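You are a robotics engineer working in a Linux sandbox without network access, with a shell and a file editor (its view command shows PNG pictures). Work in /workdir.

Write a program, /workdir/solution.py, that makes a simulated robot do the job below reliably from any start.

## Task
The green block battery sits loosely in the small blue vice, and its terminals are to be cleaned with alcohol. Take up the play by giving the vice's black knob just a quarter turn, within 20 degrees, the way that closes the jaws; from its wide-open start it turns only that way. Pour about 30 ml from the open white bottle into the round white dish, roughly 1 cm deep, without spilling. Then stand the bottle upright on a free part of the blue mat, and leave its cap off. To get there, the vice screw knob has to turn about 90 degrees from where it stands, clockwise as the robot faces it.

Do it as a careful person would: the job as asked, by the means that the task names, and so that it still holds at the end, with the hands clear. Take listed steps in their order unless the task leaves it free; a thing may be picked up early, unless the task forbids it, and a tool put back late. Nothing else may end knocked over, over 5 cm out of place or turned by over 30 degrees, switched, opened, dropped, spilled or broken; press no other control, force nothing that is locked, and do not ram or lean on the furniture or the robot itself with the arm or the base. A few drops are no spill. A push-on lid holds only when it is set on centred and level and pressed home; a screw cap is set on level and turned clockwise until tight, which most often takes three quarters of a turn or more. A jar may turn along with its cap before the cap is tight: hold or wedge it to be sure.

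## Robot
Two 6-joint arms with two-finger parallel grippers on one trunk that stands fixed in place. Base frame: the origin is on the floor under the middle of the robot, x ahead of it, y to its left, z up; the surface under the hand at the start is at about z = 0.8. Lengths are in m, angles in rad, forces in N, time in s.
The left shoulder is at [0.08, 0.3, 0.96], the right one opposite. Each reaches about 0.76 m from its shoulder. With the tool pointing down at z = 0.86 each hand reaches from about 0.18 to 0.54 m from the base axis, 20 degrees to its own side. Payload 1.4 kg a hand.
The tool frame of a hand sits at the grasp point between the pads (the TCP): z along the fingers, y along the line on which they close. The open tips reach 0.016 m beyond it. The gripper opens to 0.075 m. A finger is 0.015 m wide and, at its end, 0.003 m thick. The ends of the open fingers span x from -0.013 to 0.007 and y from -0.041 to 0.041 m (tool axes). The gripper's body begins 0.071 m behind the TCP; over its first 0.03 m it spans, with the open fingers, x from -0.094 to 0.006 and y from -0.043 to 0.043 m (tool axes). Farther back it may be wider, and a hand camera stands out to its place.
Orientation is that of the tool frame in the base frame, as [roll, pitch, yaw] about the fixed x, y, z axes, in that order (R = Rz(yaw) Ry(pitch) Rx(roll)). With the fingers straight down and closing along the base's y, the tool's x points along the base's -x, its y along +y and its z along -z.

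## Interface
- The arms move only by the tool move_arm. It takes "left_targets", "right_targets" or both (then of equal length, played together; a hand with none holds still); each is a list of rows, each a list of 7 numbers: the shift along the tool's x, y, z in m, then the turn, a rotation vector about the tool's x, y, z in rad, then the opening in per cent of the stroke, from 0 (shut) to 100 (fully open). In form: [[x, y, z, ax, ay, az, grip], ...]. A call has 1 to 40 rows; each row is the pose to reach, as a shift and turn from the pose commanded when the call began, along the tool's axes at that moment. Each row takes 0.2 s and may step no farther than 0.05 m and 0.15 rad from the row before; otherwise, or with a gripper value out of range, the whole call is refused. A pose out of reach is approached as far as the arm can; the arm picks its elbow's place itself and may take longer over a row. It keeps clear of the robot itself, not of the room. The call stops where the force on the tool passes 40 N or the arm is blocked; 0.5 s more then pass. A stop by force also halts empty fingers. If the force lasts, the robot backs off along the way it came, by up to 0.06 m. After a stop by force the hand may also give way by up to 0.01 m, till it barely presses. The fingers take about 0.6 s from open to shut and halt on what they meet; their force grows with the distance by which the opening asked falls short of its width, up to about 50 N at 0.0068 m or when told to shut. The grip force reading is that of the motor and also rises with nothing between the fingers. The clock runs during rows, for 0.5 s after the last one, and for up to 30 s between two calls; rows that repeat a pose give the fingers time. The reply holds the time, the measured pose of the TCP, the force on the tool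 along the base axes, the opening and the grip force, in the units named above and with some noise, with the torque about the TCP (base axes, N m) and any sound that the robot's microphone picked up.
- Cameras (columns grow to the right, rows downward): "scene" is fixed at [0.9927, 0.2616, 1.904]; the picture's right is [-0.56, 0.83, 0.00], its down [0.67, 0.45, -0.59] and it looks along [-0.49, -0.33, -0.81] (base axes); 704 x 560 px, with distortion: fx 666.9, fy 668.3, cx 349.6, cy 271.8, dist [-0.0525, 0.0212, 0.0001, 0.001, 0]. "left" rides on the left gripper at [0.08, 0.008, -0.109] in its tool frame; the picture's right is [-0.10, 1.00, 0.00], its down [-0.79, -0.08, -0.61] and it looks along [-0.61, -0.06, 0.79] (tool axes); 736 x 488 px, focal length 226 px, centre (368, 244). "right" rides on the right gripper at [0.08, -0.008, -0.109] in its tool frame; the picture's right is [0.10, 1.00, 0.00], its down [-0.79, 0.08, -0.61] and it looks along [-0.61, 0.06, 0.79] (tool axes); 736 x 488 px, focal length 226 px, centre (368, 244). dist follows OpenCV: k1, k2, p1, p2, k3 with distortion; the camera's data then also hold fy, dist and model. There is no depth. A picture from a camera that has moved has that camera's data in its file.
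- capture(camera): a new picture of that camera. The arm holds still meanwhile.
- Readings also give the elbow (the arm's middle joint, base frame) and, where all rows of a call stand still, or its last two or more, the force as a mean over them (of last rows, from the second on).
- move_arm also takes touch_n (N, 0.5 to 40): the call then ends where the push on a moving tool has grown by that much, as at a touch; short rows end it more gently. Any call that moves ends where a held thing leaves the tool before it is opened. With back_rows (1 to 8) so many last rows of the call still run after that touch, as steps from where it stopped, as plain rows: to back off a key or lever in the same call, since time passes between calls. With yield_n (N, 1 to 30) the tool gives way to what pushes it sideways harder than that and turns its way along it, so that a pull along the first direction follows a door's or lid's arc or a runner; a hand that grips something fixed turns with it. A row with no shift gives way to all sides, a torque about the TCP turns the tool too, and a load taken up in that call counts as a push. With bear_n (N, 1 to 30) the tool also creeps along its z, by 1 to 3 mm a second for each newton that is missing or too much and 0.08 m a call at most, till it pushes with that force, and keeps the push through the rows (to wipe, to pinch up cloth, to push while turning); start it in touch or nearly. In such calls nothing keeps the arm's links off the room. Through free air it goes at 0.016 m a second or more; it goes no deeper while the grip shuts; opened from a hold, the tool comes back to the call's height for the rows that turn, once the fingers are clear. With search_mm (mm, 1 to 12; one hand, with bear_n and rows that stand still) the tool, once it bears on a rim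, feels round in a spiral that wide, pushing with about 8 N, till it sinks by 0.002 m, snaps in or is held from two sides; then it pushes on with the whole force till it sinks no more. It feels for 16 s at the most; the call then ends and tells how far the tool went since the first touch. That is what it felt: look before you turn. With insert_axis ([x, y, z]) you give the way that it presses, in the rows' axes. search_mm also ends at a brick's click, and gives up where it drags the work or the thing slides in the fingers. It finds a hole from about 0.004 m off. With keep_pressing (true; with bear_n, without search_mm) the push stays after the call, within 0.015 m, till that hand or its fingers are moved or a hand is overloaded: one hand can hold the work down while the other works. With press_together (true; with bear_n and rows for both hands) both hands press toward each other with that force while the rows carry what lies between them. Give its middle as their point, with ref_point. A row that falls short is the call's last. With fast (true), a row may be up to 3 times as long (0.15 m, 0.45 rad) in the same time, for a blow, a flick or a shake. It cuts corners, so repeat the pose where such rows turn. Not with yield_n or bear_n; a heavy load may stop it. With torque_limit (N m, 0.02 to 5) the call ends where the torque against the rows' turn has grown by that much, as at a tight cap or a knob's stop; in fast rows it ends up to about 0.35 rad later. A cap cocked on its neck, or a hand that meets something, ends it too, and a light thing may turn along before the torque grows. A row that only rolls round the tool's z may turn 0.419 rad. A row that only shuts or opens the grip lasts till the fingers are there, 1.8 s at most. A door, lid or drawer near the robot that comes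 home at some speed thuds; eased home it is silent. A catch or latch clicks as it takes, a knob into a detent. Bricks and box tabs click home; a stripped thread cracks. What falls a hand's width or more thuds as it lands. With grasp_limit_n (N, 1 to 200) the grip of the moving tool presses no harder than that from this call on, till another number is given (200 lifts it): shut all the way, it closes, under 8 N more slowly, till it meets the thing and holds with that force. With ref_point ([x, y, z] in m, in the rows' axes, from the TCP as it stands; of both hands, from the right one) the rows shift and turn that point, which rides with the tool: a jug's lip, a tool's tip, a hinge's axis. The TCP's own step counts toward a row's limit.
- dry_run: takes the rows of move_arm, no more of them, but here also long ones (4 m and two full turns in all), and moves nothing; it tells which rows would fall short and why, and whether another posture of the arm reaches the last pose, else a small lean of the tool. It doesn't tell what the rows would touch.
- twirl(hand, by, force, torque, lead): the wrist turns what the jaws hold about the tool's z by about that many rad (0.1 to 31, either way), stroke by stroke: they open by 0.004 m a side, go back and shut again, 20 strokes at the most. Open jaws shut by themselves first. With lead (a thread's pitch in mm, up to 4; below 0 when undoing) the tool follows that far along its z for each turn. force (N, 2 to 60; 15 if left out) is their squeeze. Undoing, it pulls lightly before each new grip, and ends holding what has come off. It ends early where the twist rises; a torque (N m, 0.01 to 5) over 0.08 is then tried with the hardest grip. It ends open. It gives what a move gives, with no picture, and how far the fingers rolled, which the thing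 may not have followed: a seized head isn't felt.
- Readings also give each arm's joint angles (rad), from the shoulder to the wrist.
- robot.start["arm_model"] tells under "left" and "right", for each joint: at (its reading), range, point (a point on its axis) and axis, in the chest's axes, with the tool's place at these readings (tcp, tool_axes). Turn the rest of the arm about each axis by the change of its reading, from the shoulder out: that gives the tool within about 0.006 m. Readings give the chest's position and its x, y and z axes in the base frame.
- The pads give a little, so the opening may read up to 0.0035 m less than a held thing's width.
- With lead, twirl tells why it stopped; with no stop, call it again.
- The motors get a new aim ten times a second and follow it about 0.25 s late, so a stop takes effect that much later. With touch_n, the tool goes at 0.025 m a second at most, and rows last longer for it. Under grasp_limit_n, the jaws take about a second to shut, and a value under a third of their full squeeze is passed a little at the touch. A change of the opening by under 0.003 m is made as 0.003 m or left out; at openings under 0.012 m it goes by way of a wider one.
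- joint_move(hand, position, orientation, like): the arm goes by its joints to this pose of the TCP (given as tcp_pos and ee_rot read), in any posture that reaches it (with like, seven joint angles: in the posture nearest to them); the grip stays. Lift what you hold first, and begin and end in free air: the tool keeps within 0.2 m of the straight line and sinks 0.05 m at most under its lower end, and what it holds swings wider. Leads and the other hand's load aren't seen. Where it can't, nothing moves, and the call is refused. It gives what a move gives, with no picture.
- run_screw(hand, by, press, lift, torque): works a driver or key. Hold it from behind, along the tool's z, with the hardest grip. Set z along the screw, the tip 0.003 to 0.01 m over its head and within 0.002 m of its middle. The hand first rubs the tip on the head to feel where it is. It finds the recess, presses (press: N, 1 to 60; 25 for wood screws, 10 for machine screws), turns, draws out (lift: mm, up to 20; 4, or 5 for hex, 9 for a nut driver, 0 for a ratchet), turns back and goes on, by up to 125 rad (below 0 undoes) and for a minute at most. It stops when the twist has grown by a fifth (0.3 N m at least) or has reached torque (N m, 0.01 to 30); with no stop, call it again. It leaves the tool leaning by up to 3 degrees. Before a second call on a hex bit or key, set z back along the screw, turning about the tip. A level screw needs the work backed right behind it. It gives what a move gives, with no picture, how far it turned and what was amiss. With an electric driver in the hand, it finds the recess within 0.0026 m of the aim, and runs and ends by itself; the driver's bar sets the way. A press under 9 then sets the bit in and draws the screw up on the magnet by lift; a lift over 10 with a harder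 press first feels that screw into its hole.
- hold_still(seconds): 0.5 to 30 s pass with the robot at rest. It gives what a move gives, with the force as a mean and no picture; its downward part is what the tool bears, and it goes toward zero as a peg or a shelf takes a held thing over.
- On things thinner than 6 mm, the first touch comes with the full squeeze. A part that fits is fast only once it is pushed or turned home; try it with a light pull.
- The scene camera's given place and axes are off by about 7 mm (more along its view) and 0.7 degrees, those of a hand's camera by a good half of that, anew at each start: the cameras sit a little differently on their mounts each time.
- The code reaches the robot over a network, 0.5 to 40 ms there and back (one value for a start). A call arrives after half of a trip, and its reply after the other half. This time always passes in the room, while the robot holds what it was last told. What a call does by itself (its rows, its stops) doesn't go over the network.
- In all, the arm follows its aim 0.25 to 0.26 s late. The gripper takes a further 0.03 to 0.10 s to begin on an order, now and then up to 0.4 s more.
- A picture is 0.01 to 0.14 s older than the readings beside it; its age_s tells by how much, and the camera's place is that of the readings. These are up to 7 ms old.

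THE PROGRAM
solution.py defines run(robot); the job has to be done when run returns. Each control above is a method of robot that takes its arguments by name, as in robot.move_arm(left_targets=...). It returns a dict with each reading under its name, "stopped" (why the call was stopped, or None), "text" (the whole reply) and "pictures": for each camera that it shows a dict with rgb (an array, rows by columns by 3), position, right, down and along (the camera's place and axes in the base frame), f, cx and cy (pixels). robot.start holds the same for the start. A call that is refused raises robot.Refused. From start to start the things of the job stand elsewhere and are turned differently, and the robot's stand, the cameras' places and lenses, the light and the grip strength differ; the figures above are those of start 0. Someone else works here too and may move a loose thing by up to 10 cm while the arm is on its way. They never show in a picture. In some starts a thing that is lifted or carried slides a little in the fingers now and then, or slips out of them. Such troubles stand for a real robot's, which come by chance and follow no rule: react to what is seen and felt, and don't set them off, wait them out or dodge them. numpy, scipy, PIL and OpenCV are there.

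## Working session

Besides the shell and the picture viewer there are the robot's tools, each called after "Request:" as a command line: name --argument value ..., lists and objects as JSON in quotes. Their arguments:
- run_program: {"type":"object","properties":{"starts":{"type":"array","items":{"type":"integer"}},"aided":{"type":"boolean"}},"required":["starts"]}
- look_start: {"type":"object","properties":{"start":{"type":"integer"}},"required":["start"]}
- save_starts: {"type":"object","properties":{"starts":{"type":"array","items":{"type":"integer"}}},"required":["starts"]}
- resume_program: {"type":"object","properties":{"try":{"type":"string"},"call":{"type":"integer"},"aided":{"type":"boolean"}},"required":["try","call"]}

Start 0 reads:
time_s: 0.0
left_tcp_pos: [0.3975, 0.3034, 0.8866]
left_ee_rot: [3.135, 0.004, -3.142]
left_ft_force: [0.2, 0.1, 0.5]
left_ft_torque: [-0.01, 0.01, -0.01]
left_grip_width: 0.0751
left_gripper_force: 0.0
left_joint angles: [-0.005, 0.464, 0.0, 1.625, 1.051, 1.578, -0.005]
left_elbow: [0.1981, 0.3009, 1.1961]
right_tcp_pos: [0.3977, -0.3031, 0.8846]
right_ee_rot: [-3.135, 0.004, 3.14]
right_ft_force: [0.2, -0.4, 0.3]
right_ft_torque: [0.01, -0.02, -0.02]
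right_grip_width: 0.0751
right_gripper_force: 0.0
right_joint angles: [-0.005, 0.466, 0.0, 1.628, 1.044, 1.578, -0.003]
right_elbow: [0.1992, -0.3009, 1.1959]
chest position: [0.0, 0.0, 0.9599]
chest axes: [[1.0, 0.0, 0.0], [0.0, 1.0, 0.0], [0.0, 0.0, 1.0]]
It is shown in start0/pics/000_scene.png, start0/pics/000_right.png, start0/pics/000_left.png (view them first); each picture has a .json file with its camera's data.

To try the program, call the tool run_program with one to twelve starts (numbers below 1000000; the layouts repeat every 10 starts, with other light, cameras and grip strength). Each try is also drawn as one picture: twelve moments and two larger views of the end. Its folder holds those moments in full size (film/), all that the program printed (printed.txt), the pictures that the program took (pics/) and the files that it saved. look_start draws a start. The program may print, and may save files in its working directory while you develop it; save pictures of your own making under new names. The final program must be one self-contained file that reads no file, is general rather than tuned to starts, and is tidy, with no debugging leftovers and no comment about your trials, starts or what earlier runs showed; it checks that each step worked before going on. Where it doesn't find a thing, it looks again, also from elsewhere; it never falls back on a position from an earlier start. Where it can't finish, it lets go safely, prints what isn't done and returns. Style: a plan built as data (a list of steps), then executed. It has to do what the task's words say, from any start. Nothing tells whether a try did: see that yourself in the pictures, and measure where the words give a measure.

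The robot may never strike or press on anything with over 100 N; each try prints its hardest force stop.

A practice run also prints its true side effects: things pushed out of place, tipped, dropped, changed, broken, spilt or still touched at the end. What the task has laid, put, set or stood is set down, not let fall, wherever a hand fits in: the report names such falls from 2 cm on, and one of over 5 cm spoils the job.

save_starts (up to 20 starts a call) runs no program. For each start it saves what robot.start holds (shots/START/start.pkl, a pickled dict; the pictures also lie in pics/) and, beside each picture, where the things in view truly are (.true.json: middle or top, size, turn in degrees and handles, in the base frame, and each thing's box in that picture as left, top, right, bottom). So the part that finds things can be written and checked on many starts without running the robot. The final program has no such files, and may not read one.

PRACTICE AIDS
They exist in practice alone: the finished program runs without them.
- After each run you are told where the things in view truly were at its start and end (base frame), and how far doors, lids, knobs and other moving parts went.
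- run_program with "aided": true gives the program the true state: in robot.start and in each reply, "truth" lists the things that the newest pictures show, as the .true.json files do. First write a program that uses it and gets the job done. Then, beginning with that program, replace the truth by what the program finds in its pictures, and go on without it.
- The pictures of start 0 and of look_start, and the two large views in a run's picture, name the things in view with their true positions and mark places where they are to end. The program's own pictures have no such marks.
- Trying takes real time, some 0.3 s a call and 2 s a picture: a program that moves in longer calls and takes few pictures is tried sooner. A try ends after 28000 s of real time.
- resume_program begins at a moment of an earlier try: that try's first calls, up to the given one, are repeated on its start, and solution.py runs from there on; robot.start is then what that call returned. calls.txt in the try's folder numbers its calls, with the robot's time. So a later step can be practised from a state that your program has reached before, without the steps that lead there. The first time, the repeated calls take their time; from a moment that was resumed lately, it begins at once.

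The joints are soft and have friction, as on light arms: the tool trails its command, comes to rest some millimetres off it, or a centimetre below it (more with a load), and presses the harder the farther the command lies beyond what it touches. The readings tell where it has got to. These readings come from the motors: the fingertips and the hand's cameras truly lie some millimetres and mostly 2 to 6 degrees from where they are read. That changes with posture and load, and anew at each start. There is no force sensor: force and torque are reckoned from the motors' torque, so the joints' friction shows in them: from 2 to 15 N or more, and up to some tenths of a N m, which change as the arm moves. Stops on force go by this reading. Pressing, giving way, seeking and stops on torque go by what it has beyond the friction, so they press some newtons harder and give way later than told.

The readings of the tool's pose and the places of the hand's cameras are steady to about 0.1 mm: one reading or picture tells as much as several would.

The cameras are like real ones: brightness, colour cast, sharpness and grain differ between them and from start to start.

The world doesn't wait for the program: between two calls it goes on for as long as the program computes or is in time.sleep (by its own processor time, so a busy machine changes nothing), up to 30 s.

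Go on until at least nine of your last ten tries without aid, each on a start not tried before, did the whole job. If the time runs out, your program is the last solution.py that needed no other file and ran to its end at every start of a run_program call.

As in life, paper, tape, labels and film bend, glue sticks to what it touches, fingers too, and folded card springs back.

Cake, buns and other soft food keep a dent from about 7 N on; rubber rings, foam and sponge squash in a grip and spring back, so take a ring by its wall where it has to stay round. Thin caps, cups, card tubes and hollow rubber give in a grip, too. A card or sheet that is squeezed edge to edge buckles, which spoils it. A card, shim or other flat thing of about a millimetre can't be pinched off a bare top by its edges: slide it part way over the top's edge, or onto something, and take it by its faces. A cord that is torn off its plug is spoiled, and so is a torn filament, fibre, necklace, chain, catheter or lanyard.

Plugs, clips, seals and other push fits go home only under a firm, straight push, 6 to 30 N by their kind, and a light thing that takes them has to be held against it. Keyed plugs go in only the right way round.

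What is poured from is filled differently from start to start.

```bash
cd /workdir; ls -laR . | head -50; cat start0/pics/*.json; nproc; free -g; python3 -c "import cv2, numpy, scipy; print(cv2.__version__, numpy.__version__, scipy.__version__)"
```

```text
.:
total 16
drwxr-xr-x  4 agent agent 4096 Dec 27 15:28 .
drwxr-xr-x 22 root  root  4096 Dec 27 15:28 ..
drwxr-xr-x  2 agent agent 4096 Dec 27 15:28 pics
drwxr-xr-x  3 agent agent 4096 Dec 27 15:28 start0

./pics:
total 8
drwxr-xr-x 2 agent agent 4096 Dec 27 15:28 .
drwxr-xr-x 4 agent agent 4096 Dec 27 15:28 ..

./start0:
total 12
drwxr-xr-x 3 agent agent 4096 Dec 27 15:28 .
drwxr-xr-x 4 agent agent 4096 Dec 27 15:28 ..
drwxr-xr-x 2 agent agent 4096 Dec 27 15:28 pics

./start0/pics:
total 1656
drwxr-xr-x 2 agent agent   4096 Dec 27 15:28 .
drwxr-xr-x 3 agent agent   4096 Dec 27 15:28 ..
-rw-r--r-- 1 agent agent    199 Jan  1  1970 000_left.json
-rw-r--r-- 1 agent agent 461100 Jan  1  1970 000_left.png
-rw-r--r-- 1 agent agent    199 Jan  1  1970 000_right.json
-rw-r--r-- 1 agent agent 584642 Jan  1  1970 000_right.png
-rw-r--r-- 1 agent agent    274 Jan  1  1970 000_scene.json
-rw-r--r-- 1 agent agent 625068 Jan  1  1970 000_scene.png
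{"position": [0.3165, 0.3096, 0.9952], "right": [0.0972, 0.9953, 0.0076], "down": [0.7846, -0.0813, 0.6147], "along": [0.6124, -0.0538, -0.7887], "f": 225.6, "cx": 368.0, "cy": 244.0, "age_s": 0.042}{"position": [0.3166, -0.3096, 0.9938], "right": [-0.0969, 0.9952, -0.0077], "down": [0.7848, 0.0811, 0.6144], "along": [0.6121, 0.0535, -0.789], "f": 225.6, "cx": 368.0, "cy": 244.0, "age_s": 0.043}{"position": [0.9927, 0.2616, 1.904], "right": [-0.5614, 0.8275, 0.0], "down": [0.6696, 0.4543, -0.5875], "along": [-0.4862, -0.3298, -0.8092], "f": 666.9, "cx": 349.6, "cy": 271.8, "fy": 668.3, "dist": [-0.0525, 0.0212, 0.0001, 0.001, 0], "model": "radial", "age_s": 0.047}2
               total        used        free      shared  buff/cache   available
Mem:               3           0           3           0           0           3
Swap:              0           0           0
4.12.0 2.3.5 1.16.1
```

View /workdir/start0/pics/000_scene.png

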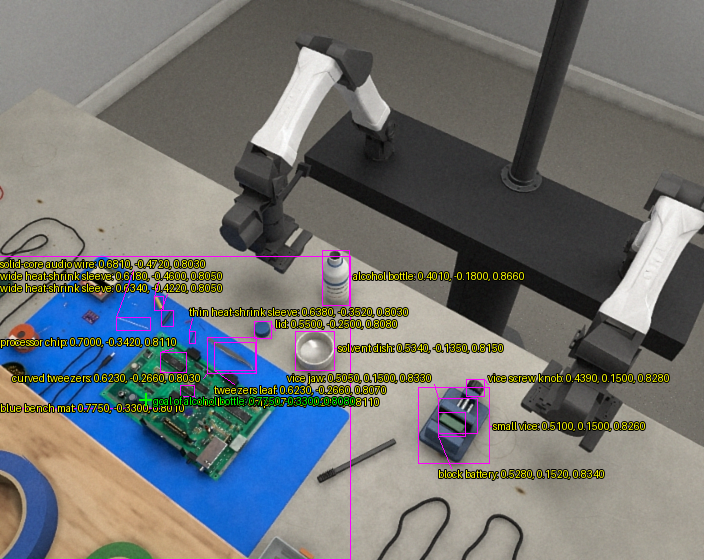

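View /workdir/start0/pics/000_right.png

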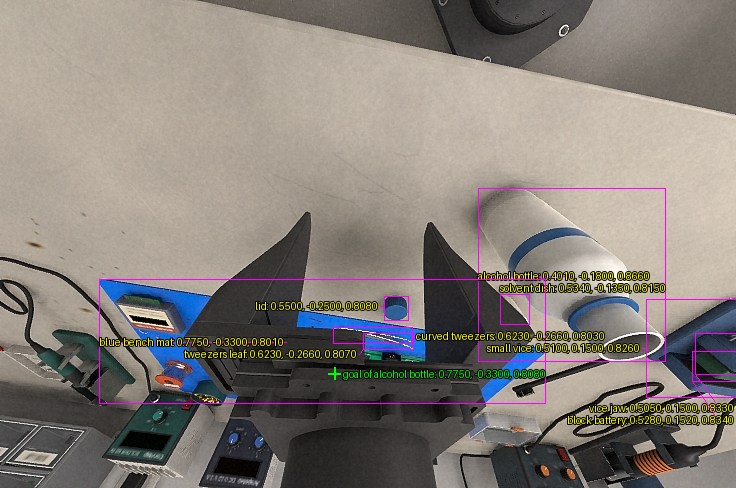

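View /workdir/start0/pics/000_left.png

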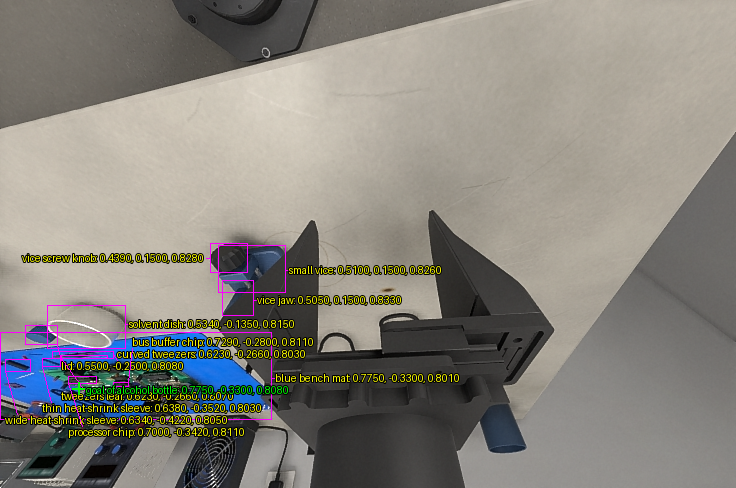

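Request:
save_starts --starts '[0,1,2,3,4,5,6,7,8,9,10,11,12,13,14,15,16,17,18,19]'

```text
shots/0: start.pkl, pics/000_scene.true.json, pics/000_right.true.json, pics/000_left.true.json
shots/1: start.pkl, pics/000_scene.true.json, pics/000_right.true.json, pics/000_left.true.json
shots/2: start.pkl, pics/000_scene.true.json, pics/000_right.true.json, pics/000_left.true.json
shots/3: start.pkl, pics/000_scene.true.json, pics/000_right.true.json, pics/000_left.true.json
shots/4: start.pkl, pics/000_scene.true.json, pics/000_right.true.json, pics/000_left.true.json
shots/5: start.pkl, pics/000_scene.true.json, pics/000_right.true.json, pics/000_left.true.json
shots/6: start.pkl, pics/000_scene.true.json, pics/000_right.true.json, pics/000_left.true.json
shots/7: start.pkl, pics/000_scene.true.json, pics/000_right.true.json, pics/000_left.true.json
shots/8: start.pkl, pics/000_scene.true.json, pics/000_right.true.json, pics/000_left.true.json
shots/9: start.pkl, pics/000_scene.true.json, pics/000_right.true.json, pics/000_left.true.json
shots/10: start.pkl, pics/000_scene.true.json, pics/000_right.true.json, pics/000_left.true.json
shots/11: start.pkl, pics/000_scene.true.json, pics/000_right.true.json, pics/000_left.true.json
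shots/12: start.pkl, pics/000_scene.true.json, pics/000_right.true.json, pics/000_left.true.json
shots/13: start.pkl, pics/000_scene.true.json, pics/000_right.true.json, pics/000_left.true.json
shots/14: start.pkl, pics/000_scene.true.json, pics/000_right.true.json, pics/000_left.true.json
shots/15: start.pkl, pics/000_scene.true.json, pics/000_right.true.json, pics/000_left.true.json
shots/16: start.pkl, pics/000_scene.true.json, pics/000_right.true.json, pics/000_left.true.json
shots/17: start.pkl, pics/000_scene.true.json, pics/000_right.true.json, pics/000_left.true.json
shots/18: start.pkl, pics/000_scene.true.json, pics/000_right.true.json, pics/000_left.true.json
shots/19: start.pkl, pics/000_scene.true.json, pics/000_right.true.json, pics/000_left.true.json
```

```bash
cd /workdir; ls -R shots/0; cat shots/0/pics/000_scene.true.json; echo; python3 -c "
import pickle, pprint
d=pickle.load(open('shots/0/start.pkl','rb'))
for k,v in d.items():
    if k=='pictures':
        for c,p in v.items():
            print(c,{a:(b if a!='rgb' else b.shape) for a,b in p.items()})
    else:
        print(k); pprint.pprint(v,width=200)
"
```

```text
shots/0:
pics
start.pkl

shots/0/pics:
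000_left.json
000_left.png
000_left.true.json
000_right.json
000_right.png
000_right.true.json
000_scene.json
000_scene.png
000_scene.true.json
{"time_s": 0.0, "things": [{"name": "vice screw knob", "centre": [0.439, 0.15, 0.828], "handles": [[0.439, 0.15, 0.828]], "moves": "turns", "axis": [1.0, 0.0, 0.0], "pivot": [0.44, 0.15, 0.828], "now": -0.0, "shut_open": [0.0, 2340.0], "box": [466, 379, 484, 396]}, {"name": "alcohol bottle", "centre": [0.401, -0.18, 0.866], "size": [0.05, 0.05, 0.133], "yaw": 140.0, "tilt": 0, "foot_top_z": [0.8, 0.933], "box": [322, 250, 349, 305]}, {"name": "solvent dish", "centre": [0.534, -0.135, 0.815], "size": [0.072, 0.07, 0.03], "yaw": 117.0, "tilt": 0, "foot_top_z": [0.8, 0.83], "box": [295, 331, 334, 370]}, {"name": "blue bench mat", "centre": [0.775, -0.33, 0.801], "size": [0.64, 0.36, 0.002], "yaw": -90.0, "tilt": 0, "foot_top_z": [0.8, 0.802], "box": [-12, 256, 350, 559]}, {"name": "lid", "centre": [0.55, -0.25, 0.808], "size": [0.03, 0.03, 0.016], "yaw": -90.0, "tilt": 0, "foot_top_z": [0.8, 0.816], "box": [254, 321, 271, 338]}, {"name": "vice jaw", "centre": [0.505, 0.15, 0.833], "moves": "slides", "axis": [1.0, 0.0, 0.0], "now": 0.0, "shut_open": [0.0, 0.026], "box": [438, 398, 477, 433]}, {"name": "small vice", "centre": [0.51, 0.15, 0.826], "size": [0.084, 0.12, 0.052], "yaw": -90.0, "tilt": 0, "foot_top_z": [0.8, 0.852], "box": [418, 387, 489, 463]}, {"name": "block battery", "centre": [0.528, 0.152, 0.834], "size": [0.026, 0.047, 0.017], "yaw": 107.0, "tilt": 90, "foot_top_z": [0.821, 0.847], "box": [438, 412, 465, 436]}, {"name": "curved tweezers", "centre": [0.623, -0.266, 0.803], "size": [0.121, 0.01, 0.002], "yaw": -90.0, "tilt": 0, "foot_top_z": [0.802, 0.804], "box": [207, 337, 256, 373]}, {"name": "tweezers leaf", "centre":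 [0.623, -0.266, 0.807], "moves": "turns", "axis": [1.0, 0.0, 0.0], "pivot": [0.623, -0.305, 0.804], "now": 5.0, "shut_open": [5.0, 0.0], "box": [214, 342, 255, 370]}, {"name": "thin heat-shrink sleeve", "centre": [0.638, -0.352, 0.803], "size": [0.003, 0.003, 0.026], "yaw": -70.0, "tilt": 90, "foot_top_z": [0.802, 0.805], "box": [189, 331, 195, 343]}, {"name": "wide heat-shrink sleeve", "centre": [0.634, -0.422, 0.805], "size": [0.007, 0.007, 0.032], "yaw": -80.0, "tilt": 90, "foot_top_z": [0.802, 0.809], "box": [161, 310, 173, 326]}, {"name": "wide heat-shrink sleeve", "centre": [0.618, -0.46, 0.805], "size": [0.007, 0.007, 0.032], "yaw": -25.0, "tilt": 90, "foot_top_z": [0.802, 0.809], "box": [154, 296, 163, 310]}, {"name": "processor chip", "centre": [0.7, -0.342, 0.811], "size": [0.052, 0.015, 0.003], "yaw": -90.0, "tilt": 0, "foot_top_z": [0.81, 0.813], "box": [160, 352, 186, 372]}, {"name": "solid-core audio wire", "centre": [0.681, -0.472, 0.803], "size": [0.079, 0.02, 0.002], "yaw": -90.0, "tilt": 0, "foot_top_z": [0.802, 0.803], "box": [116, 317, 150, 330]}, {"name": "bus buffer chip", "centre": [0.729, -0.28, 0.811], "size": [0.027, 0.008, 0.003], "yaw": -90.0, "tilt": 0, "foot_top_z": [0.81, 0.813], "box": [180, 385, 194, 396]}]}
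stopped
None
text
('time_s: 0.0\n'
 'left_tcp_pos: [0.3975, 0.3034, 0.8866]\n'
 'left_ee_rot: [3.135, 0.004, -3.142]\n'
 'left_ft_force: [0.2, 0.1, 0.5]\n'
 'left_ft_torque: [-0.01, 0.01, -0.01]\n'
 'left_grip_width: 0.0751\n'
 'left_gripper_force: 0.0\n'
 'left_joint angles: [-0.005, 0.464, 0.0, 1.625, 1.051, 1.578, -0.005]\n'
 'left_elbow: [0.1981, 0.3009, 1.1961]\n'
 'right_tcp_pos: [0.3977, -0.3031, 0.8846]\n'
 'right_ee_rot: [-3.135, 0.004, 3.14]\n'
 'right_ft_force: [0.2, -0.4, 0.3]\n'
 'right_ft_torque: [0.01, -0.02, -0.02]\n'
 'right_grip_width: 0.0751\n'
 'right_gripper_force: 0.0\n'
 'right_joint angles: [-0.005, 0.466, 0.0, 1.628, 1.044, 1.578, -0.003]\n'
 'right_elbow: [0.1992, -0.3009, 1.1959]\n'
 'chest position: [0.0, 0.0, 0.9599]\n'
 'chest axes: [[1.0, 0.0, 0.0], [0.0, 1.0, 0.0], [0.0, 0.0, 1.0]]')
time_s
0.0
left_tcp_pos
[0.3975, 0.3034, 0.8866]
left_ee_rot
[3.135, 0.004, -3.142]
left_ft_force
[0.2, 0.1, 0.5]
left_ft_torque
[-0.01, 0.01, -0.01]
left_grip_width
0.0751
left_gripper_force
0.0
left_joint angles
[-0.005, 0.464, 0.0, 1.625, 1.051, 1.578, -0.005]
left_elbow
[0.1981, 0.3009, 1.1961]
right_tcp_pos
[0.3977, -0.3031, 0.8846]
right_ee_rot
[-3.135, 0.004, 3.14]
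right_ft_force
[0.2, -0.4, 0.3]
right_ft_torque
[0.01, -0.02, -0.02]
right_grip_width
0.0751
right_gripper_force
0.0
right_joint angles
[-0.005, 0.466, 0.0, 1.628, 1.044, 1.578, -0.003]
right_elbow
[0.1992, -0.3009, 1.1959]
chest position
[0.0, 0.0, 0.9599]
chest axes
[[1.0, 0.0, 0.0], [0.0, 1.0, 0.0], [0.0, 0.0, 1.0]]
scene {'position': array([0.9927, 0.2616, 1.904 ]), 'right': array([-0.5614,  0.8275,  0.    ]), 'down': array([ 0.6696,  0.4543, -0.5875]), 'along': array([-0.4862, -0.3298, -0.8092]), 'f': 666.9, 'cx': 349.6, 'cy': 271.8, 'fy': 668.3, 'dist': array([-0.0525,  0.0212,  0.0001,  0.001 ,  0.    ]), 'model': 'radial', 'age_s': 0.047, 'rgb': (560, 704, 3)}
right {'position': array([ 0.3166, -0.3096,  0.9938]), 'right': array([-0.0969,  0.9952, -0.0077]), 'down': array([0.7848, 0.0811, 0.6144]), 'along': array([ 0.6121,  0.0535, -0.789 ]), 'f': 225.6, 'cx': 368.0, 'cy': 244.0, 'age_s': 0.043, 'rgb': (488, 736, 3)}
left {'position': array([0.3165, 0.3096, 0.9952]), 'right': array([0.0972, 0.9953, 0.0076]), 'down': array([ 0.7846, -0.0813,  0.6147]), 'along': array([ 0.6124, -0.0538, -0.7887]), 'f': 225.6, 'cx': 368.0, 'cy': 244.0, 'age_s': 0.042, 'rgb': (488, 736, 3)}
arm_model
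{'left': {'at': [-0.00559, 0.46426, 0.0, 1.62403, 1.04982, 1.5783, -0.00576],
          'axis': [[0.0, 0.0, -1.0], [-0.0056, 1.0, 0.0], [0.0, 0.0, 0.0], [-0.0056, 1.0, 0.0], [-0.0056, 1.0, 0.0], [1.0, 0.0056, 0.0035], [-0.0035, -0.0075, 1.0]],
          'point': [[0.06, 0.3, -0.0409], [0.08, 0.3001, 0.0], [0.08, 0.3001, 0.0], [0.1982, 0.3007, 0.2361], [0.4408, 0.3021, 0.167], [0.4805, 0.3023, 0.0932], [0.4412, 0.3024, 0.0577]],
          'range': [[-2.58309, 3.01942], [-1.53589, 2.05949], [0.0, 0.0], [0.03491, 3.05433], [-1.53589, 1.53589], [0.03491, 3.10669], [-2.05949, 2.05949]],
          'slides': [False, False, False, False, False, False, False],
          'tcp': [0.3976, 0.3034, -0.0734],
          'tool_axes': [[-1.0, 0.0003, -0.0035], [0.0002, 1.0, 0.0075], [0.0035, 0.0075, -1.0]]},
 'right': {'at': [-0.00541, 0.46635, 0.0, 1.62874, 1.04318, 1.57778, -0.00419],
           'axis': [[0.0, 0.0, 1.0], [0.0054, 1.0, 0.0], [0.0, 0.0, 0.0], [0.0054, 1.0, 0.0], [0.0054, 1.0, 0.0], [-1.0, 0.0054, -0.0033], [0.0032, -0.007, -1.0]],
           'point': [[0.06, -0.3, -0.0409], [0.08, -0.3001, 0.0], [0.08, -0.3001, 0.0], [0.1987, -0.3007, 0.2358], [0.4408, -0.302, 0.1651], [0.4806, -0.3023, 0.0912], [0.4412, -0.3023, 0.0558]],
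           'range': [[-2.58309, 3.01942], [-1.53589, 2.05949], [0.0, 0.0], [0.03491, 3.05433], [-1.53589, 1.53589], [0.03491, 3.10669], [-2.05949, 2.05949]],
           'slides': [False, False, False, False, False, False, False],
           'tcp': [0.3976, -0.3032, -0.0754],
           'tool_axes': [[-1.0, 0.0012, -0.0032], [0.0012, 1.0, -0.007], [0.0032, -0.007, -1.0]]}}
```

```bash
cd /workdir; python3 -c "
import pickle, json
for s in range(20):
    d=pickle.load(open(f'shots/{s}/start.pkl','rb'))
    t=json.load(open(f'shots/{s}/pics/000_scene.true.json'))
    print('==',s, d['left_tcp_pos'], d['right_tcp_pos'], d['chest position'], d['pictures']['scene']['position'], d['pictures']['scene']['along'], d['pictures']['scene']['f'],d['pictures']['scene']['rgb'].shape, d['pictures']['left']['f'])
    for th in t['things']:
        if th['name'] in ('vice screw knob','alcohol bottle','solvent dish','blue bench mat','lid','small vice','block battery'):
            print('   ',th['name'],th['centre'],th.get('size'),th.get('yaw'),th.get('axis'),th.get('foot_top_z'))
"
python3 -c "
from PIL import Image
ims=[Image.open(f'/workdir/shots/{s}/pics/000_scene.png') for s in range(10)]
W,H=ims[0].size
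for k,sub in enumerate([ims[:4],ims[4:8],ims[8:]]):
    m=Image.new('RGB',(W*2,H*2))
    for i,im in enumerate(sub): m.paste(im,((i%2)*W,(i//2)*H))
    m.save(f'/tmp/m{k}.png')
"
```

```text
== 0 [0.3975, 0.3034, 0.8866] [0.3977, -0.3031, 0.8846] [0.0, 0.0, 0.9599] [0.9927 0.2616 1.904 ] [-0.4862 -0.3298 -0.8092] 666.9 (560, 704, 3) 225.6
    vice screw knob [0.439, 0.15, 0.828] None None [1.0, 0.0, 0.0] None
    alcohol bottle [0.401, -0.18, 0.866] [0.05, 0.05, 0.133] 140.0 None [0.8, 0.933]
    solvent dish [0.534, -0.135, 0.815] [0.072, 0.07, 0.03] 117.0 None [0.8, 0.83]
    blue bench mat [0.775, -0.33, 0.801] [0.64, 0.36, 0.002] -90.0 None [0.8, 0.802]
    lid [0.55, -0.25, 0.808] [0.03, 0.03, 0.016] -90.0 None [0.8, 0.816]
    small vice [0.51, 0.15, 0.826] [0.084, 0.12, 0.052] -90.0 None [0.8, 0.852]
    block battery [0.528, 0.152, 0.834] [0.026, 0.047, 0.017] 107.0 None [0.821, 0.847]
== 1 [0.3978, 0.2998, 0.8849] [0.3969, -0.3, 0.8845] [0.0001, -0.0001, 0.9601] [ 0.4681 -0.7487  1.8762] [ 0.0703  0.533  -0.8432] 606.6 (560, 704, 3) 225.6
    vice screw knob [0.439, 0.25, 0.828] None None [1.0, 0.0, 0.0] None
    alcohol bottle [0.438, -0.049, 0.866] [0.05, 0.05, 0.133] 83.0 None [0.8, 0.933]
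    solvent dish [0.384, 0.11, 0.815] [0.072, 0.07, 0.03] 68.0 None [0.8, 0.83]
    blue bench mat [0.775, -0.23, 0.801] [0.64, 0.36, 0.002] -90.0 None [0.8, 0.802]
    small vice [0.51, 0.25, 0.826] [0.084, 0.12, 0.052] -90.0 None [0.8, 0.852]
    block battery [0.528, 0.252, 0.834] [0.026, 0.047, 0.017] 107.0 None [0.821, 0.847]
    lid [0.55, -0.15, 0.808] [0.03, 0.03, 0.016] -90.0 None [0.8, 0.816]
== 2 [0.3975, 0.2999, 0.8852] [0.3991, -0.3019, 0.8846] [-0.0002, 0.0001, 0.9601] [ 0.4115 -0.1414  2.087 ] [ 0.0399 -0.0014 -0.9992] 566.0 (560, 704, 3) 225.6
    vice screw knob [0.439, 0.2, 0.828] None None [1.0, 0.0, 0.0] None
    alcohol bottle [0.422, -0.197, 0.866] [0.05, 0.05, 0.133] 75.0 None [0.8, 0.933]
    solvent dish [0.403, 0.083, 0.815] [0.072, 0.07, 0.03] -134.0 None [0.8, 0.83]
    blue bench mat [0.775, -0.28, 0.801] [0.64, 0.36, 0.002] -90.0 None [0.8, 0.802]
    small vice [0.51, 0.2, 0.826] [0.084, 0.12, 0.052] -90.0 None [0.8, 0.852]
    block battery [0.528, 0.202, 0.834] [0.026, 0.047, 0.017] 107.0 None [0.821, 0.847]
    lid [0.55, -0.2, 0.808] [0.03, 0.03, 0.016] -90.0 None [0.8, 0.816]
== 3 [0.3968, 0.3025, 0.886] [0.3988, -0.2974, 0.8848] [-0.0001, 0.0001, 0.9602] [-2.100e-03 -8.466e-01  2.139e+00] [ 0.34    0.5215 -0.7826] 671.7 (560, 704, 3) 225.6
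    vice screw knob [0.389, 0.25, 0.828] None None [1.0, 0.0, 0.0] None
    alcohol bottle [0.402, 0.013, 0.866] [0.05, 0.05, 0.133] -172.0 None [0.8, 0.933]
    solvent dish [0.479, 0.134, 0.815] [0.072, 0.07, 0.03] 37.0 None [0.8, 0.83]
    blue bench mat [0.725, -0.23, 0.801] [0.64, 0.36, 0.002] -90.0 None [0.8, 0.802]
    block battery [0.478, 0.252, 0.834] [0.026, 0.047, 0.017] 107.0 None [0.821, 0.847]
    small vice [0.46, 0.25, 0.826] [0.084, 0.12, 0.052] -90.0 None [0.8, 0.852]
    lid [0.5, -0.15, 0.808] [0.03, 0.03, 0.016] -90.0 None [0.8, 0.816]
== 4 [0.3971, 0.3, 0.8858] [0.3986, -0.3021, 0.8847] [-0.0001, -0.0001, 0.96] [ 0.761  -0.929   1.6904] [-0.1104  0.664  -0.7396] 532.6 (560, 704, 3) 225.6
    vice screw knob [0.489, 0.25, 0.828] None None [1.0, 0.0, 0.0] None
    alcohol bottle [0.576, -0.038, 0.866] [0.05, 0.05, 0.133] 135.0 None [0.8, 0.933]
    solvent dish [0.448, 0.076, 0.815] [0.072, 0.07, 0.03] 106.0 None [0.8, 0.83]
    blue bench mat [0.825, -0.23, 0.801] [0.64, 0.36, 0.002] -90.0 None [0.8, 0.802]
    small vice [0.56, 0.25, 0.826] [0.084, 0.12, 0.052] -90.0 None [0.8, 0.852]
    block battery [0.578, 0.252, 0.834] [0.026, 0.047, 0.017] 107.0 None [0.821, 0.847]
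    lid [0.6, -0.15, 0.808] [0.03, 0.03, 0.016] -90.0 None [0.8, 0.816]
== 5 [0.3971, 0.3009, 0.8853] [0.397, -0.3007, 0.8845] [0.0, -0.0001, 0.9598] [ 0.9268 -0.9886  1.5715] [-0.2881  0.6821 -0.6721] 489.5 (560, 704, 3) 225.6
    vice screw knob [0.439, 0.2, 0.828] None None [1.0, 0.0, 0.0] None
    alcohol bottle [0.491, -0.148, 0.866] [0.05, 0.05, 0.133] -167.0 None [0.8, 0.933]
    solvent dish [0.461, 0.083, 0.815] [0.072, 0.07, 0.03] -29.0 None [0.8, 0.83]
    blue bench mat [0.775, -0.28, 0.801] [0.64, 0.36, 0.002] -90.0 None [0.8, 0.802]
    small vice [0.51, 0.2, 0.826] [0.084, 0.12, 0.052] -90.0 None [0.8, 0.852]
    block battery [0.528, 0.202, 0.834] [0.026, 0.047, 0.017] 107.0 None [0.821, 0.847]
    lid [0.55, -0.2, 0.808] [0.03, 0.03, 0.016] -90.0 None [0.8, 0.816]
== 6 [0.3979, 0.3, 0.8845] [0.3965, -0.2997, 0.8843] [0.0, 0.0002, 0.9598] [ 0.9793 -0.9894  2.0784] [-0.3394  0.5817 -0.7392] 727.2 (560, 704, 3) 225.6
    vice screw knob [0.439, 0.2, 0.828] None None [1.0, 0.0, 0.0] None
    alcohol bottle [0.423, -0.074, 0.866] [0.05, 0.05, 0.133] 78.0 None [0.8, 0.933]
    solvent dish [0.441, 0.074, 0.815] [0.072, 0.07, 0.03] -166.0 None [0.8, 0.83]
    blue bench mat [0.775, -0.28, 0.801] [0.64, 0.36, 0.002] -90.0 None [0.8, 0.802]
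    small vice [0.51, 0.2, 0.826] [0.084, 0.12, 0.052] -90.0 None [0.8, 0.852]
    block battery [0.528, 0.202, 0.834] [0.026, 0.047, 0.017] 107.0 None [0.821, 0.847]
    lid [0.55, -0.2, 0.808] [0.03, 0.03, 0.016] -90.0 None [0.8, 0.816]
== 7 [0.397, 0.2968, 0.8853] [0.3972, -0.3028, 0.8842] [-0.0, 0.0001, 0.9599] [ 0.7596 -0.8721  1.7513] [-0.1412  0.5994 -0.7879] 503.9 (560, 704, 3) 225.6
    vice screw knob [0.489, 0.25, 0.828] None None [1.0, 0.0, 0.0] None
    alcohol bottle [0.411, -0.004, 0.866] [0.05, 0.05, 0.133] 3.0 None [0.8, 0.933]
    solvent dish [0.524, 0.048, 0.815] [0.072, 0.07, 0.03] -112.0 None [0.8, 0.83]
    blue bench mat [0.825, -0.23, 0.801] [0.64, 0.36, 0.002] -90.0 None [0.8, 0.802]
    small vice [0.56, 0.25, 0.826] [0.084, 0.12, 0.052] -90.0 None [0.8, 0.852]
    block battery [0.578, 0.252, 0.834] [0.026, 0.047, 0.017] 107.0 None [0.821, 0.847]
    lid [0.6, -0.15, 0.808] [0.03, 0.03, 0.016] -90.0 None [0.8, 0.816]
== 8 [0.3975, 0.3031, 0.8852] [0.3967, -0.3034, 0.8846] [0.0, 0.0, 0.9602] [ 0.9662 -0.8292  1.6789] [-0.3924  0.6617 -0.6389] 727.2 (560, 704, 3) 225.6
    vice screw knob [0.439, 0.25, 0.828] None None [1.0, 0.0, 0.0] None
    alcohol bottle [0.39, -0.118, 0.866] [0.05, 0.05, 0.133] -145.0 None [0.8, 0.933]
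    solvent dish [0.441, 0.068, 0.815] [0.072, 0.07, 0.03] -89.0 None [0.8, 0.83]
    blue bench mat [0.775, -0.23, 0.801] [0.64, 0.36, 0.002] -90.0 None [0.8, 0.802]
    small vice [0.51, 0.25, 0.826] [0.084, 0.12, 0.052] -90.0 None [0.8, 0.852]
    block battery [0.528, 0.252, 0.834] [0.026, 0.047, 0.017] 107.0 None [0.821, 0.847]
    lid [0.55, -0.15, 0.808] [0.03, 0.03, 0.016] -90.0 None [0.8, 0.816]
== 9 [0.3972, 0.3031, 0.8856] [0.3982, -0.3021, 0.8848] [-0.0001, -0.0, 0.96] [ 0.5315 -1.2509  1.93  ] [ 0.027   0.7115 -0.7021] 727.2 (560, 704, 3) 225.6
    vice screw knob [0.439, 0.2, 0.828] None None [1.0, 0.0, 0.0] None
    alcohol bottle [0.379, -0.164, 0.866] [0.05, 0.05, 0.133] 108.0 None [0.8, 0.933]
    solvent dish [0.469, 0.064, 0.815] [0.072, 0.07, 0.03] 91.0 None [0.8, 0.83]
    blue bench mat [0.775, -0.28, 0.801] [0.64, 0.36, 0.002] -90.0 None [0.8, 0.802]
    small vice [0.51, 0.2, 0.826] [0.084, 0.12, 0.052] -90.0 None [0.8, 0.852]
    block battery [0.528, 0.202, 0.834] [0.026, 0.047, 0.017] 107.0 None [0.821, 0.847]
    lid [0.55, -0.2, 0.808] [0.03, 0.03, 0.016] -90.0 None [0.8, 0.816]
== 10 [0.3976, 0.3015, 0.8858] [0.3978, -0.2996, 0.8846] [-0.0, -0.0002, 0.9601] [0.9833 0.4505 1.7906] [-0.4726 -0.4933 -0.7303] 655.7 (560, 704, 3) 225.6
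    vice screw knob [0.439, 0.15, 0.828] None None [1.0, 0.0, 0.0] None
    alcohol bottle [0.401, -0.18, 0.866] [0.05, 0.05, 0.133] 140.0 None [0.8, 0.933]
    solvent dish [0.534, -0.135, 0.815] [0.072, 0.07, 0.03] 117.0 None [0.8, 0.83]
    blue bench mat [0.775, -0.33, 0.801] [0.64, 0.36, 0.002] -90.0 None [0.8, 0.802]
    lid [0.55, -0.25, 0.808] [0.03, 0.03, 0.016] -90.0 None [0.8, 0.816]
    small vice [0.51, 0.15, 0.826] [0.084, 0.12, 0.052] -90.0 None [0.8, 0.852]
    block battery [0.528, 0.152, 0.834] [0.026, 0.047, 0.017] 107.0 None [0.821, 0.847]
== 11 [0.3979, 0.3, 0.8849] [0.397, -0.3, 0.8844] [0.0002, -0.0001, 0.9601] [ 0.449  -0.7784  1.8533] [ 0.0903  0.5606 -0.8232] 594.2 (560, 704, 3) 225.6
    vice screw knob [0.439, 0.25, 0.828] None None [1.0, 0.0, 0.0] None
    alcohol bottle [0.438, -0.049, 0.866] [0.05, 0.05, 0.133] 83.0 None [0.8, 0.933]
    solvent dish [0.384, 0.11, 0.815] [0.072, 0.07, 0.03] 68.0 None [0.8, 0.83]
    blue bench mat [0.775, -0.23, 0.801] [0.64, 0.36, 0.002] -90.0 None [0.8, 0.802]
    small vice [0.51, 0.25, 0.826] [0.084, 0.12, 0.052] -90.0 None [0.8, 0.852]
    block battery [0.528, 0.252, 0.834] [0.026, 0.047, 0.017] 107.0 None [0.821, 0.847]
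    lid [0.55, -0.15, 0.808] [0.03, 0.03, 0.016] -90.0 None [0.8, 0.816]
== 12 [0.398, 0.2999, 0.886] [0.399, -0.3026, 0.8844] [0.0002, 0.0002, 0.96] [ 1.0357 -0.5045  1.8923] [-0.4899  0.3307 -0.8066] 628.0 (560, 704, 3) 225.6
    vice screw knob [0.439, 0.2, 0.828] None None [1.0, 0.0, 0.0] None
    alcohol bottle [0.422, -0.197, 0.866] [0.05, 0.05, 0.133] 75.0 None [0.8, 0.933]
    solvent dish [0.403, 0.083, 0.815] [0.072, 0.07, 0.03] -134.0 None [0.8, 0.83]
    blue bench mat [0.775, -0.28, 0.801] [0.64, 0.36, 0.002] -90.0 None [0.8, 0.802]
    small vice [0.51, 0.2, 0.826] [0.084, 0.12, 0.052] -90.0 None [0.8, 0.852]
    block battery [0.528, 0.202, 0.834] [0.026, 0.047, 0.017] 107.0 None [0.821, 0.847]
    lid [0.55, -0.2, 0.808] [0.03, 0.03, 0.016] -90.0 None [0.8, 0.816]
== 13 [0.3969, 0.3011, 0.8858] [0.3987, -0.2994, 0.8844] [0.0001, 0.0001, 0.96] [ 0.9231 -0.6162  1.8403] [-0.4214  0.4787 -0.7702] 677.6 (560, 704, 3) 225.6
    vice screw knob [0.389, 0.25, 0.828] None None [1.0, 0.0, 0.0] None
    alcohol bottle [0.402, 0.013, 0.866] [0.05, 0.05, 0.133] -172.0 None [0.8, 0.933]
    solvent dish [0.479, 0.134, 0.815] [0.072, 0.07, 0.03] 37.0 None [0.8, 0.83]
    blue bench mat [0.725, -0.23, 0.801] [0.64, 0.36, 0.002] -90.0 None [0.8, 0.802]
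    block battery [0.478, 0.252, 0.834] [0.026, 0.047, 0.017] 107.0 None [0.821, 0.847]
    small vice [0.46, 0.25, 0.826] [0.084, 0.12, 0.052] -90.0 None [0.8, 0.852]
    lid [0.5, -0.15, 0.808] [0.03, 0.03, 0.016] -90.0 None [0.8, 0.816]
== 14 [0.3971, 0.3002, 0.886] [0.3981, -0.2995, 0.8847] [-0.0001, -0.0001, 0.9601] [ 0.8641 -1.0283  1.5088] [-0.1878  0.7737 -0.6051] 544.0 (560, 704, 3) 225.6
    vice screw knob [0.489, 0.25, 0.828] None None [1.0, 0.0, 0.0] None
    alcohol bottle [0.576, -0.038, 0.866] [0.05, 0.05, 0.133] 135.0 None [0.8, 0.933]
    solvent dish [0.448, 0.076, 0.815] [0.072, 0.07, 0.03] 106.0 None [0.8, 0.83]
    blue bench mat [0.825, -0.23, 0.801] [0.64, 0.36, 0.002] -90.0 None [0.8, 0.802]
    small vice [0.56, 0.25, 0.826] [0.084, 0.12, 0.052] -90.0 None [0.8, 0.852]
    block battery [0.578, 0.252, 0.834] [0.026, 0.047, 0.017] 107.0 None [0.821, 0.847]
    lid [0.6, -0.15, 0.808] [0.03, 0.03, 0.016] -90.0 None [0.8, 0.816]
== 15 [0.3972, 0.3029, 0.8852] [0.3971, -0.2994, 0.8843] [-0.0, 0.0, 0.9601] [ 0.939  -0.9325  1.6373] [-0.3027  0.617  -0.7264] 473.6 (560, 704, 3) 225.6
    vice screw knob [0.439, 0.2, 0.828] None None [1.0, 0.0, 0.0] None
    alcohol bottle [0.491, -0.148, 0.866] [0.05, 0.05, 0.133] -167.0 None [0.8, 0.933]
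    solvent dish [0.461, 0.083, 0.815] [0.072, 0.07, 0.03] -29.0 None [0.8, 0.83]
    blue bench mat [0.775, -0.28, 0.801] [0.64, 0.36, 0.002] -90.0 None [0.8, 0.802]
    small vice [0.51, 0.2, 0.826] [0.084, 0.12, 0.052] -90.0 None [0.8, 0.852]
    block battery [0.528, 0.202, 0.834] [0.026, 0.047, 0.017] 107.0 None [0.821, 0.847]
    lid [0.55, -0.2, 0.808] [0.03, 0.03, 0.016] -90.0 None [0.8, 0.816]
== 16 [0.3982, 0.2999, 0.8845] [0.3968, -0.2997, 0.8842] [0.0, 0.0, 0.9602] [ 0.0531 -0.5873  1.891 ] [ 0.401   0.4126 -0.8179] 511.8 (560, 704, 3) 225.6
    vice screw knob [0.439, 0.2, 0.828] None None [1.0, 0.0, 0.0] None
    alcohol bottle [0.423, -0.074, 0.866] [0.05, 0.05, 0.133] 78.0 None [0.8, 0.933]
    solvent dish [0.441, 0.074, 0.815] [0.072, 0.07, 0.03] -166.0 None [0.8, 0.83]
    blue bench mat [0.775, -0.28, 0.801] [0.64, 0.36, 0.002] -90.0 None [0.8, 0.802]
    small vice [0.51, 0.2, 0.826] [0.084, 0.12, 0.052] -90.0 None [0.8, 0.852]
    block battery [0.528, 0.202, 0.834] [0.026, 0.047, 0.017] 107.0 None [0.821, 0.847]
    lid [0.55, -0.2, 0.808] [0.03, 0.03, 0.016] -90.0 None [0.8, 0.816]
== 17 [0.3971, 0.301, 0.8851] [0.3965, -0.2995, 0.8845] [-0.0, 0.0003, 0.9599] [ 0.2672 -0.7307  1.84  ] [ 0.2834  0.5546 -0.7824] 525.4 (560, 704, 3) 225.6
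    vice screw knob [0.489, 0.25, 0.828] None None [1.0, 0.0, 0.0] None
    alcohol bottle [0.411, -0.004, 0.866] [0.05, 0.05, 0.133] 3.0 None [0.8, 0.933]
    solvent dish [0.524, 0.048, 0.815] [0.072, 0.07, 0.03] -112.0 None [0.8, 0.83]
    blue bench mat [0.825, -0.23, 0.801] [0.64, 0.36, 0.002] -90.0 None [0.8, 0.802]
    small vice [0.56, 0.25, 0.826] [0.084, 0.12, 0.052] -90.0 None [0.8, 0.852]
    block battery [0.578, 0.252, 0.834] [0.026, 0.047, 0.017] 107.0 None [0.821, 0.847]
    lid [0.6, -0.15, 0.808] [0.03, 0.03, 0.016] -90.0 None [0.8, 0.816]
== 18 [0.3977, 0.2993, 0.8851] [0.3967, -0.3032, 0.8846] [0.0, 0.0001, 0.96] [ 0.9022 -0.8199  1.7259] [-0.3382  0.6574 -0.6734] 727.2 (560, 704, 3) 225.6
    vice screw knob [0.439, 0.25, 0.828] None None [1.0, 0.0, 0.0] None
    alcohol bottle [0.39, -0.118, 0.866] [0.05, 0.05, 0.133] -145.0 None [0.8, 0.933]
    solvent dish [0.441, 0.068, 0.815] [0.072, 0.07, 0.03] -89.0 None [0.8, 0.83]
    blue bench mat [0.775, -0.23, 0.801] [0.64, 0.36, 0.002] -90.0 None [0.8, 0.802]
    small vice [0.51, 0.25, 0.826] [0.084, 0.12, 0.052] -90.0 None [0.8, 0.852]
    block battery [0.528, 0.252, 0.834] [0.026, 0.047, 0.017] 107.0 None [0.821, 0.847]
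    lid [0.55, -0.15, 0.808] [0.03, 0.03, 0.016] -90.0 None [0.8, 0.816]
== 19 [0.3973, 0.2974, 0.8856] [0.3982, -0.2999, 0.8847] [0.0, -0.0002, 0.96] [1.0255 0.4231 1.7757] [-0.5186 -0.4584 -0.7218] 672.9 (560, 704, 3) 225.6
    vice screw knob [0.439, 0.2, 0.828] None None [1.0, 0.0, 0.0] None
    alcohol bottle [0.379, -0.164, 0.866] [0.05, 0.05, 0.133] 108.0 None [0.8, 0.933]
    solvent dish [0.469, 0.064, 0.815] [0.072, 0.07, 0.03] 91.0 None [0.8, 0.83]
    blue bench mat [0.775, -0.28, 0.801] [0.64, 0.36, 0.002] -90.0 None [0.8, 0.802]
    small vice [0.51, 0.2, 0.826] [0.084, 0.12, 0.052] -90.0 None [0.8, 0.852]
    block battery [0.528, 0.202, 0.834] [0.026, 0.047, 0.017] 107.0 None [0.821, 0.847]
    lid [0.55, -0.2, 0.808] [0.03, 0.03, 0.016] -90.0 None [0.8, 0.816]
```

View /tmp/m0.png

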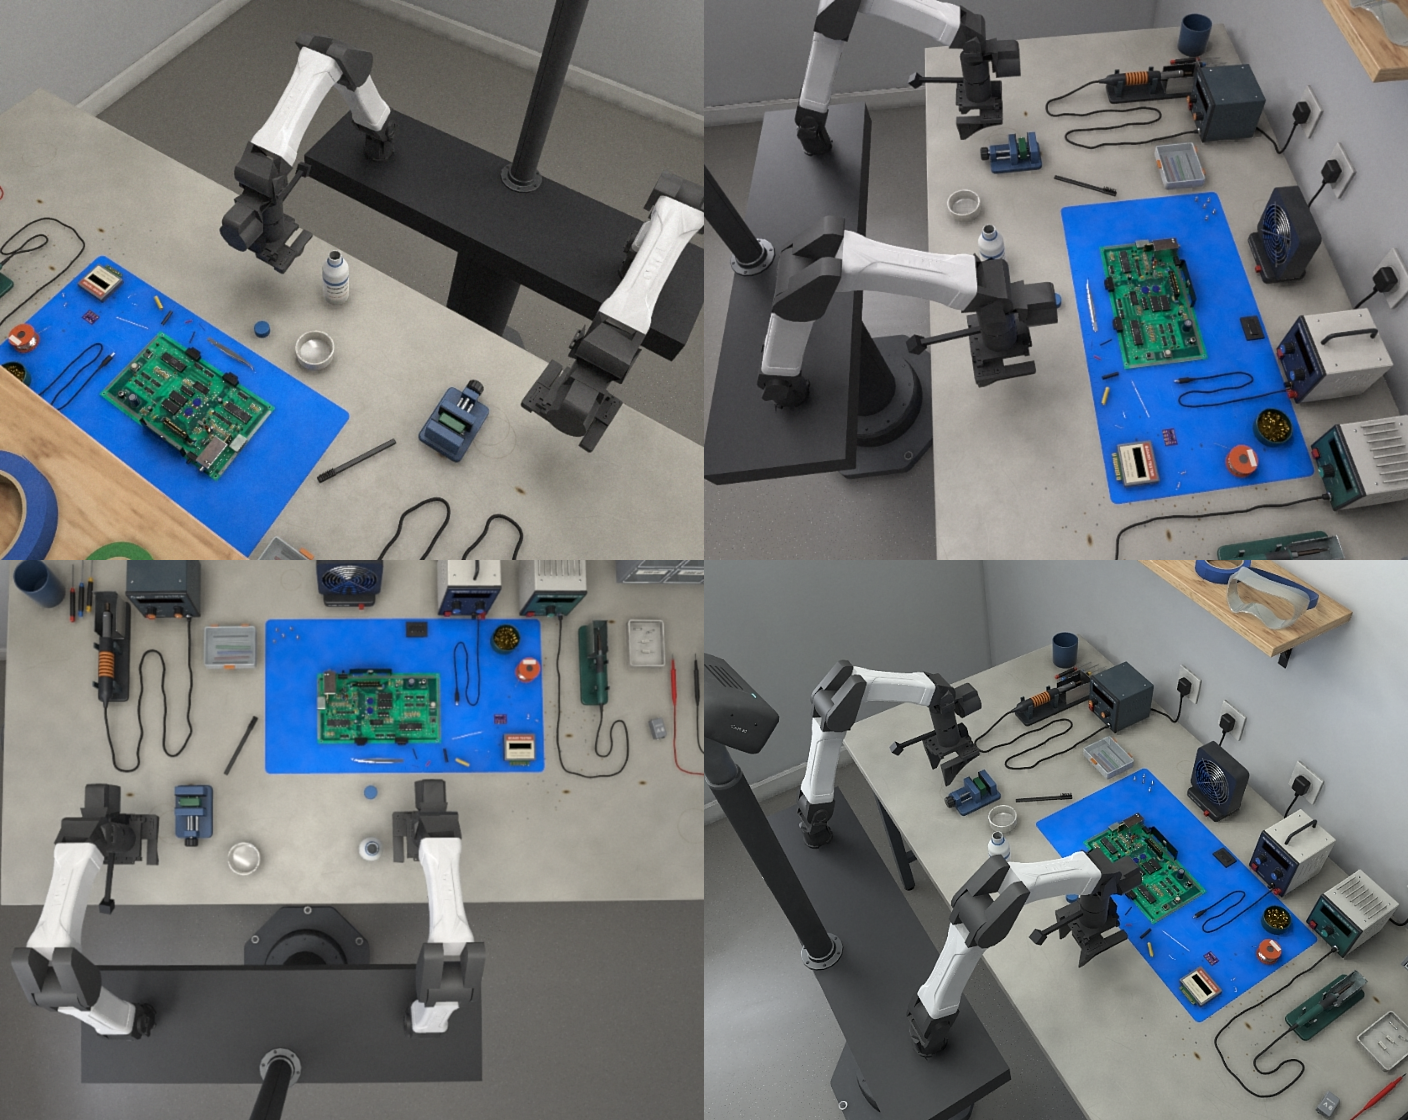

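View /tmp/m1.png

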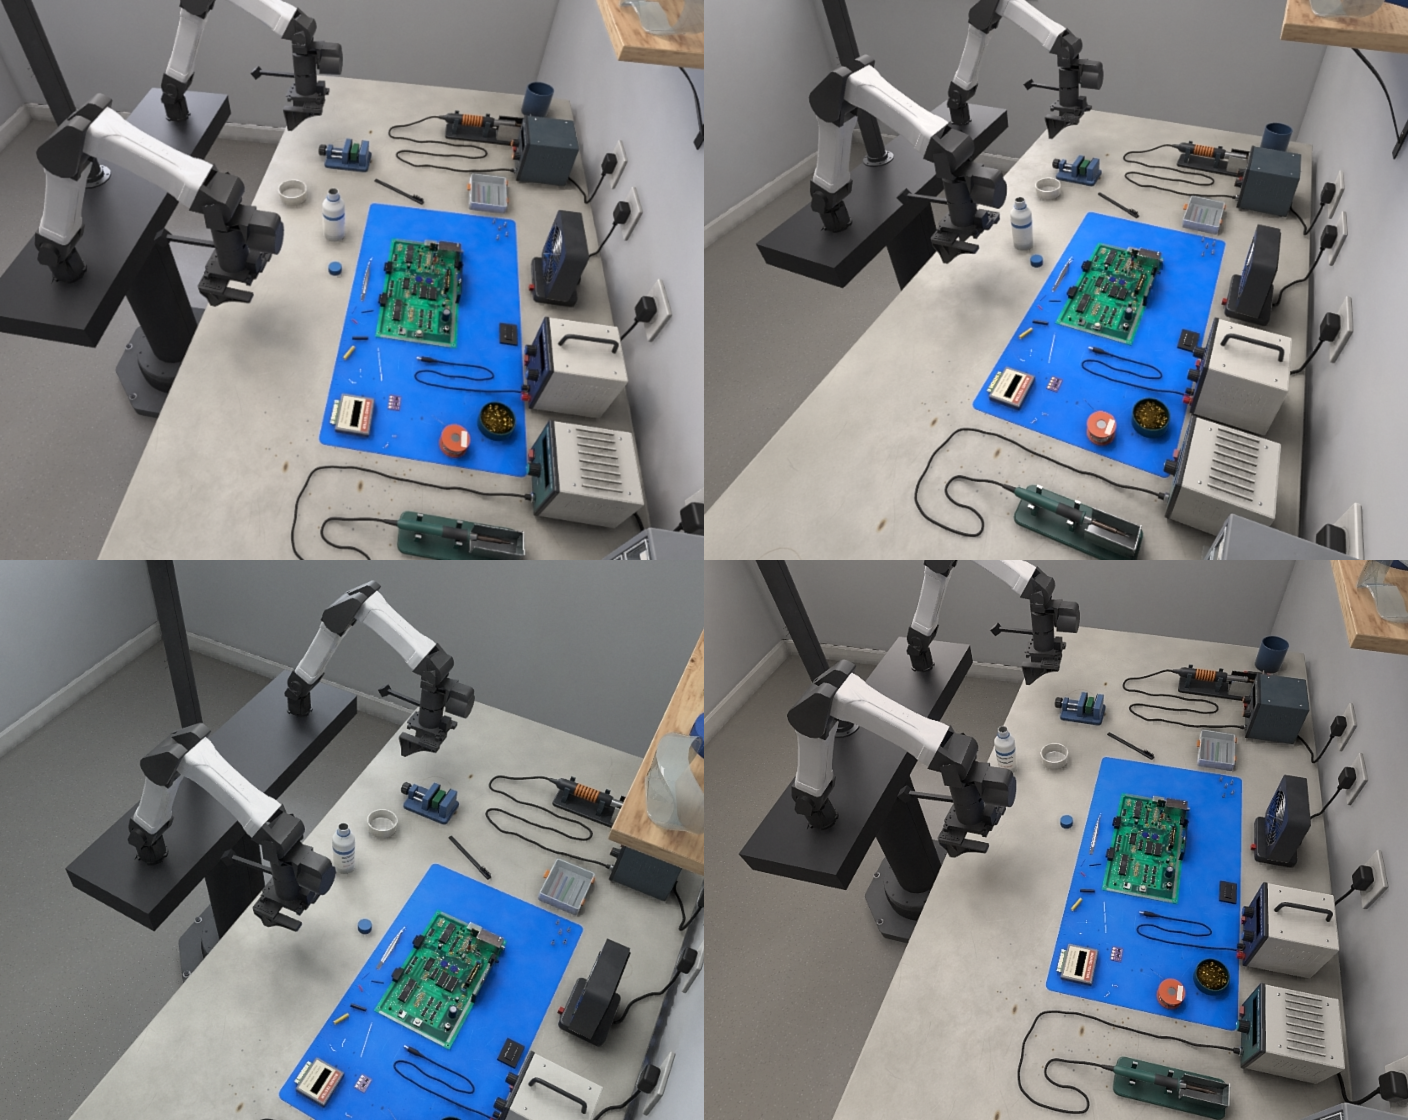

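```bash
cd /workdir; mkdir -p dev; cat > dev/crop.py <<'E'
import json,sys
from PIL import Image
def sheet(name,cam,starts,out,pad=12,size=340,cols=4):
    tiles=[]
    for s in starts:
        t=json.load(open(f'/workdir/shots/{s}/pics/000_{cam}.true.json'))
        im=Image.open(f'/workdir/shots/{s}/pics/000_{cam}.png')
        for th in t['things']:
            if th['name']==name:
                l,tp,r,b=th['box']; c=((l+r)/2,(tp+b)/2); h=max(r-l,b-tp)/2+pad
                tiles.append(im.crop((int(c[0]-h),int(c[1]-h),int(c[0]+h),int(c[1]+h))).resize((size,size),Image.BICUBIC))
    rows=(len(tiles)+cols-1)//cols
    m=Image.new('RGB',(size*cols,size*rows))
    for i,im in enumerate(tiles): m.paste(im,((i%cols)*size,(i//cols)*size))
    m.save(out)
if __name__=='__main__':
    sheet('small vice','scene',range(12),'/tmp/v.png')
    sheet('alcohol bottle','scene',range(12),'/tmp/b.png')
    sheet('solvent dish','scene',range(12),'/tmp/d.png')
E
python3 dev/crop.py
```

```text
(no output)
```

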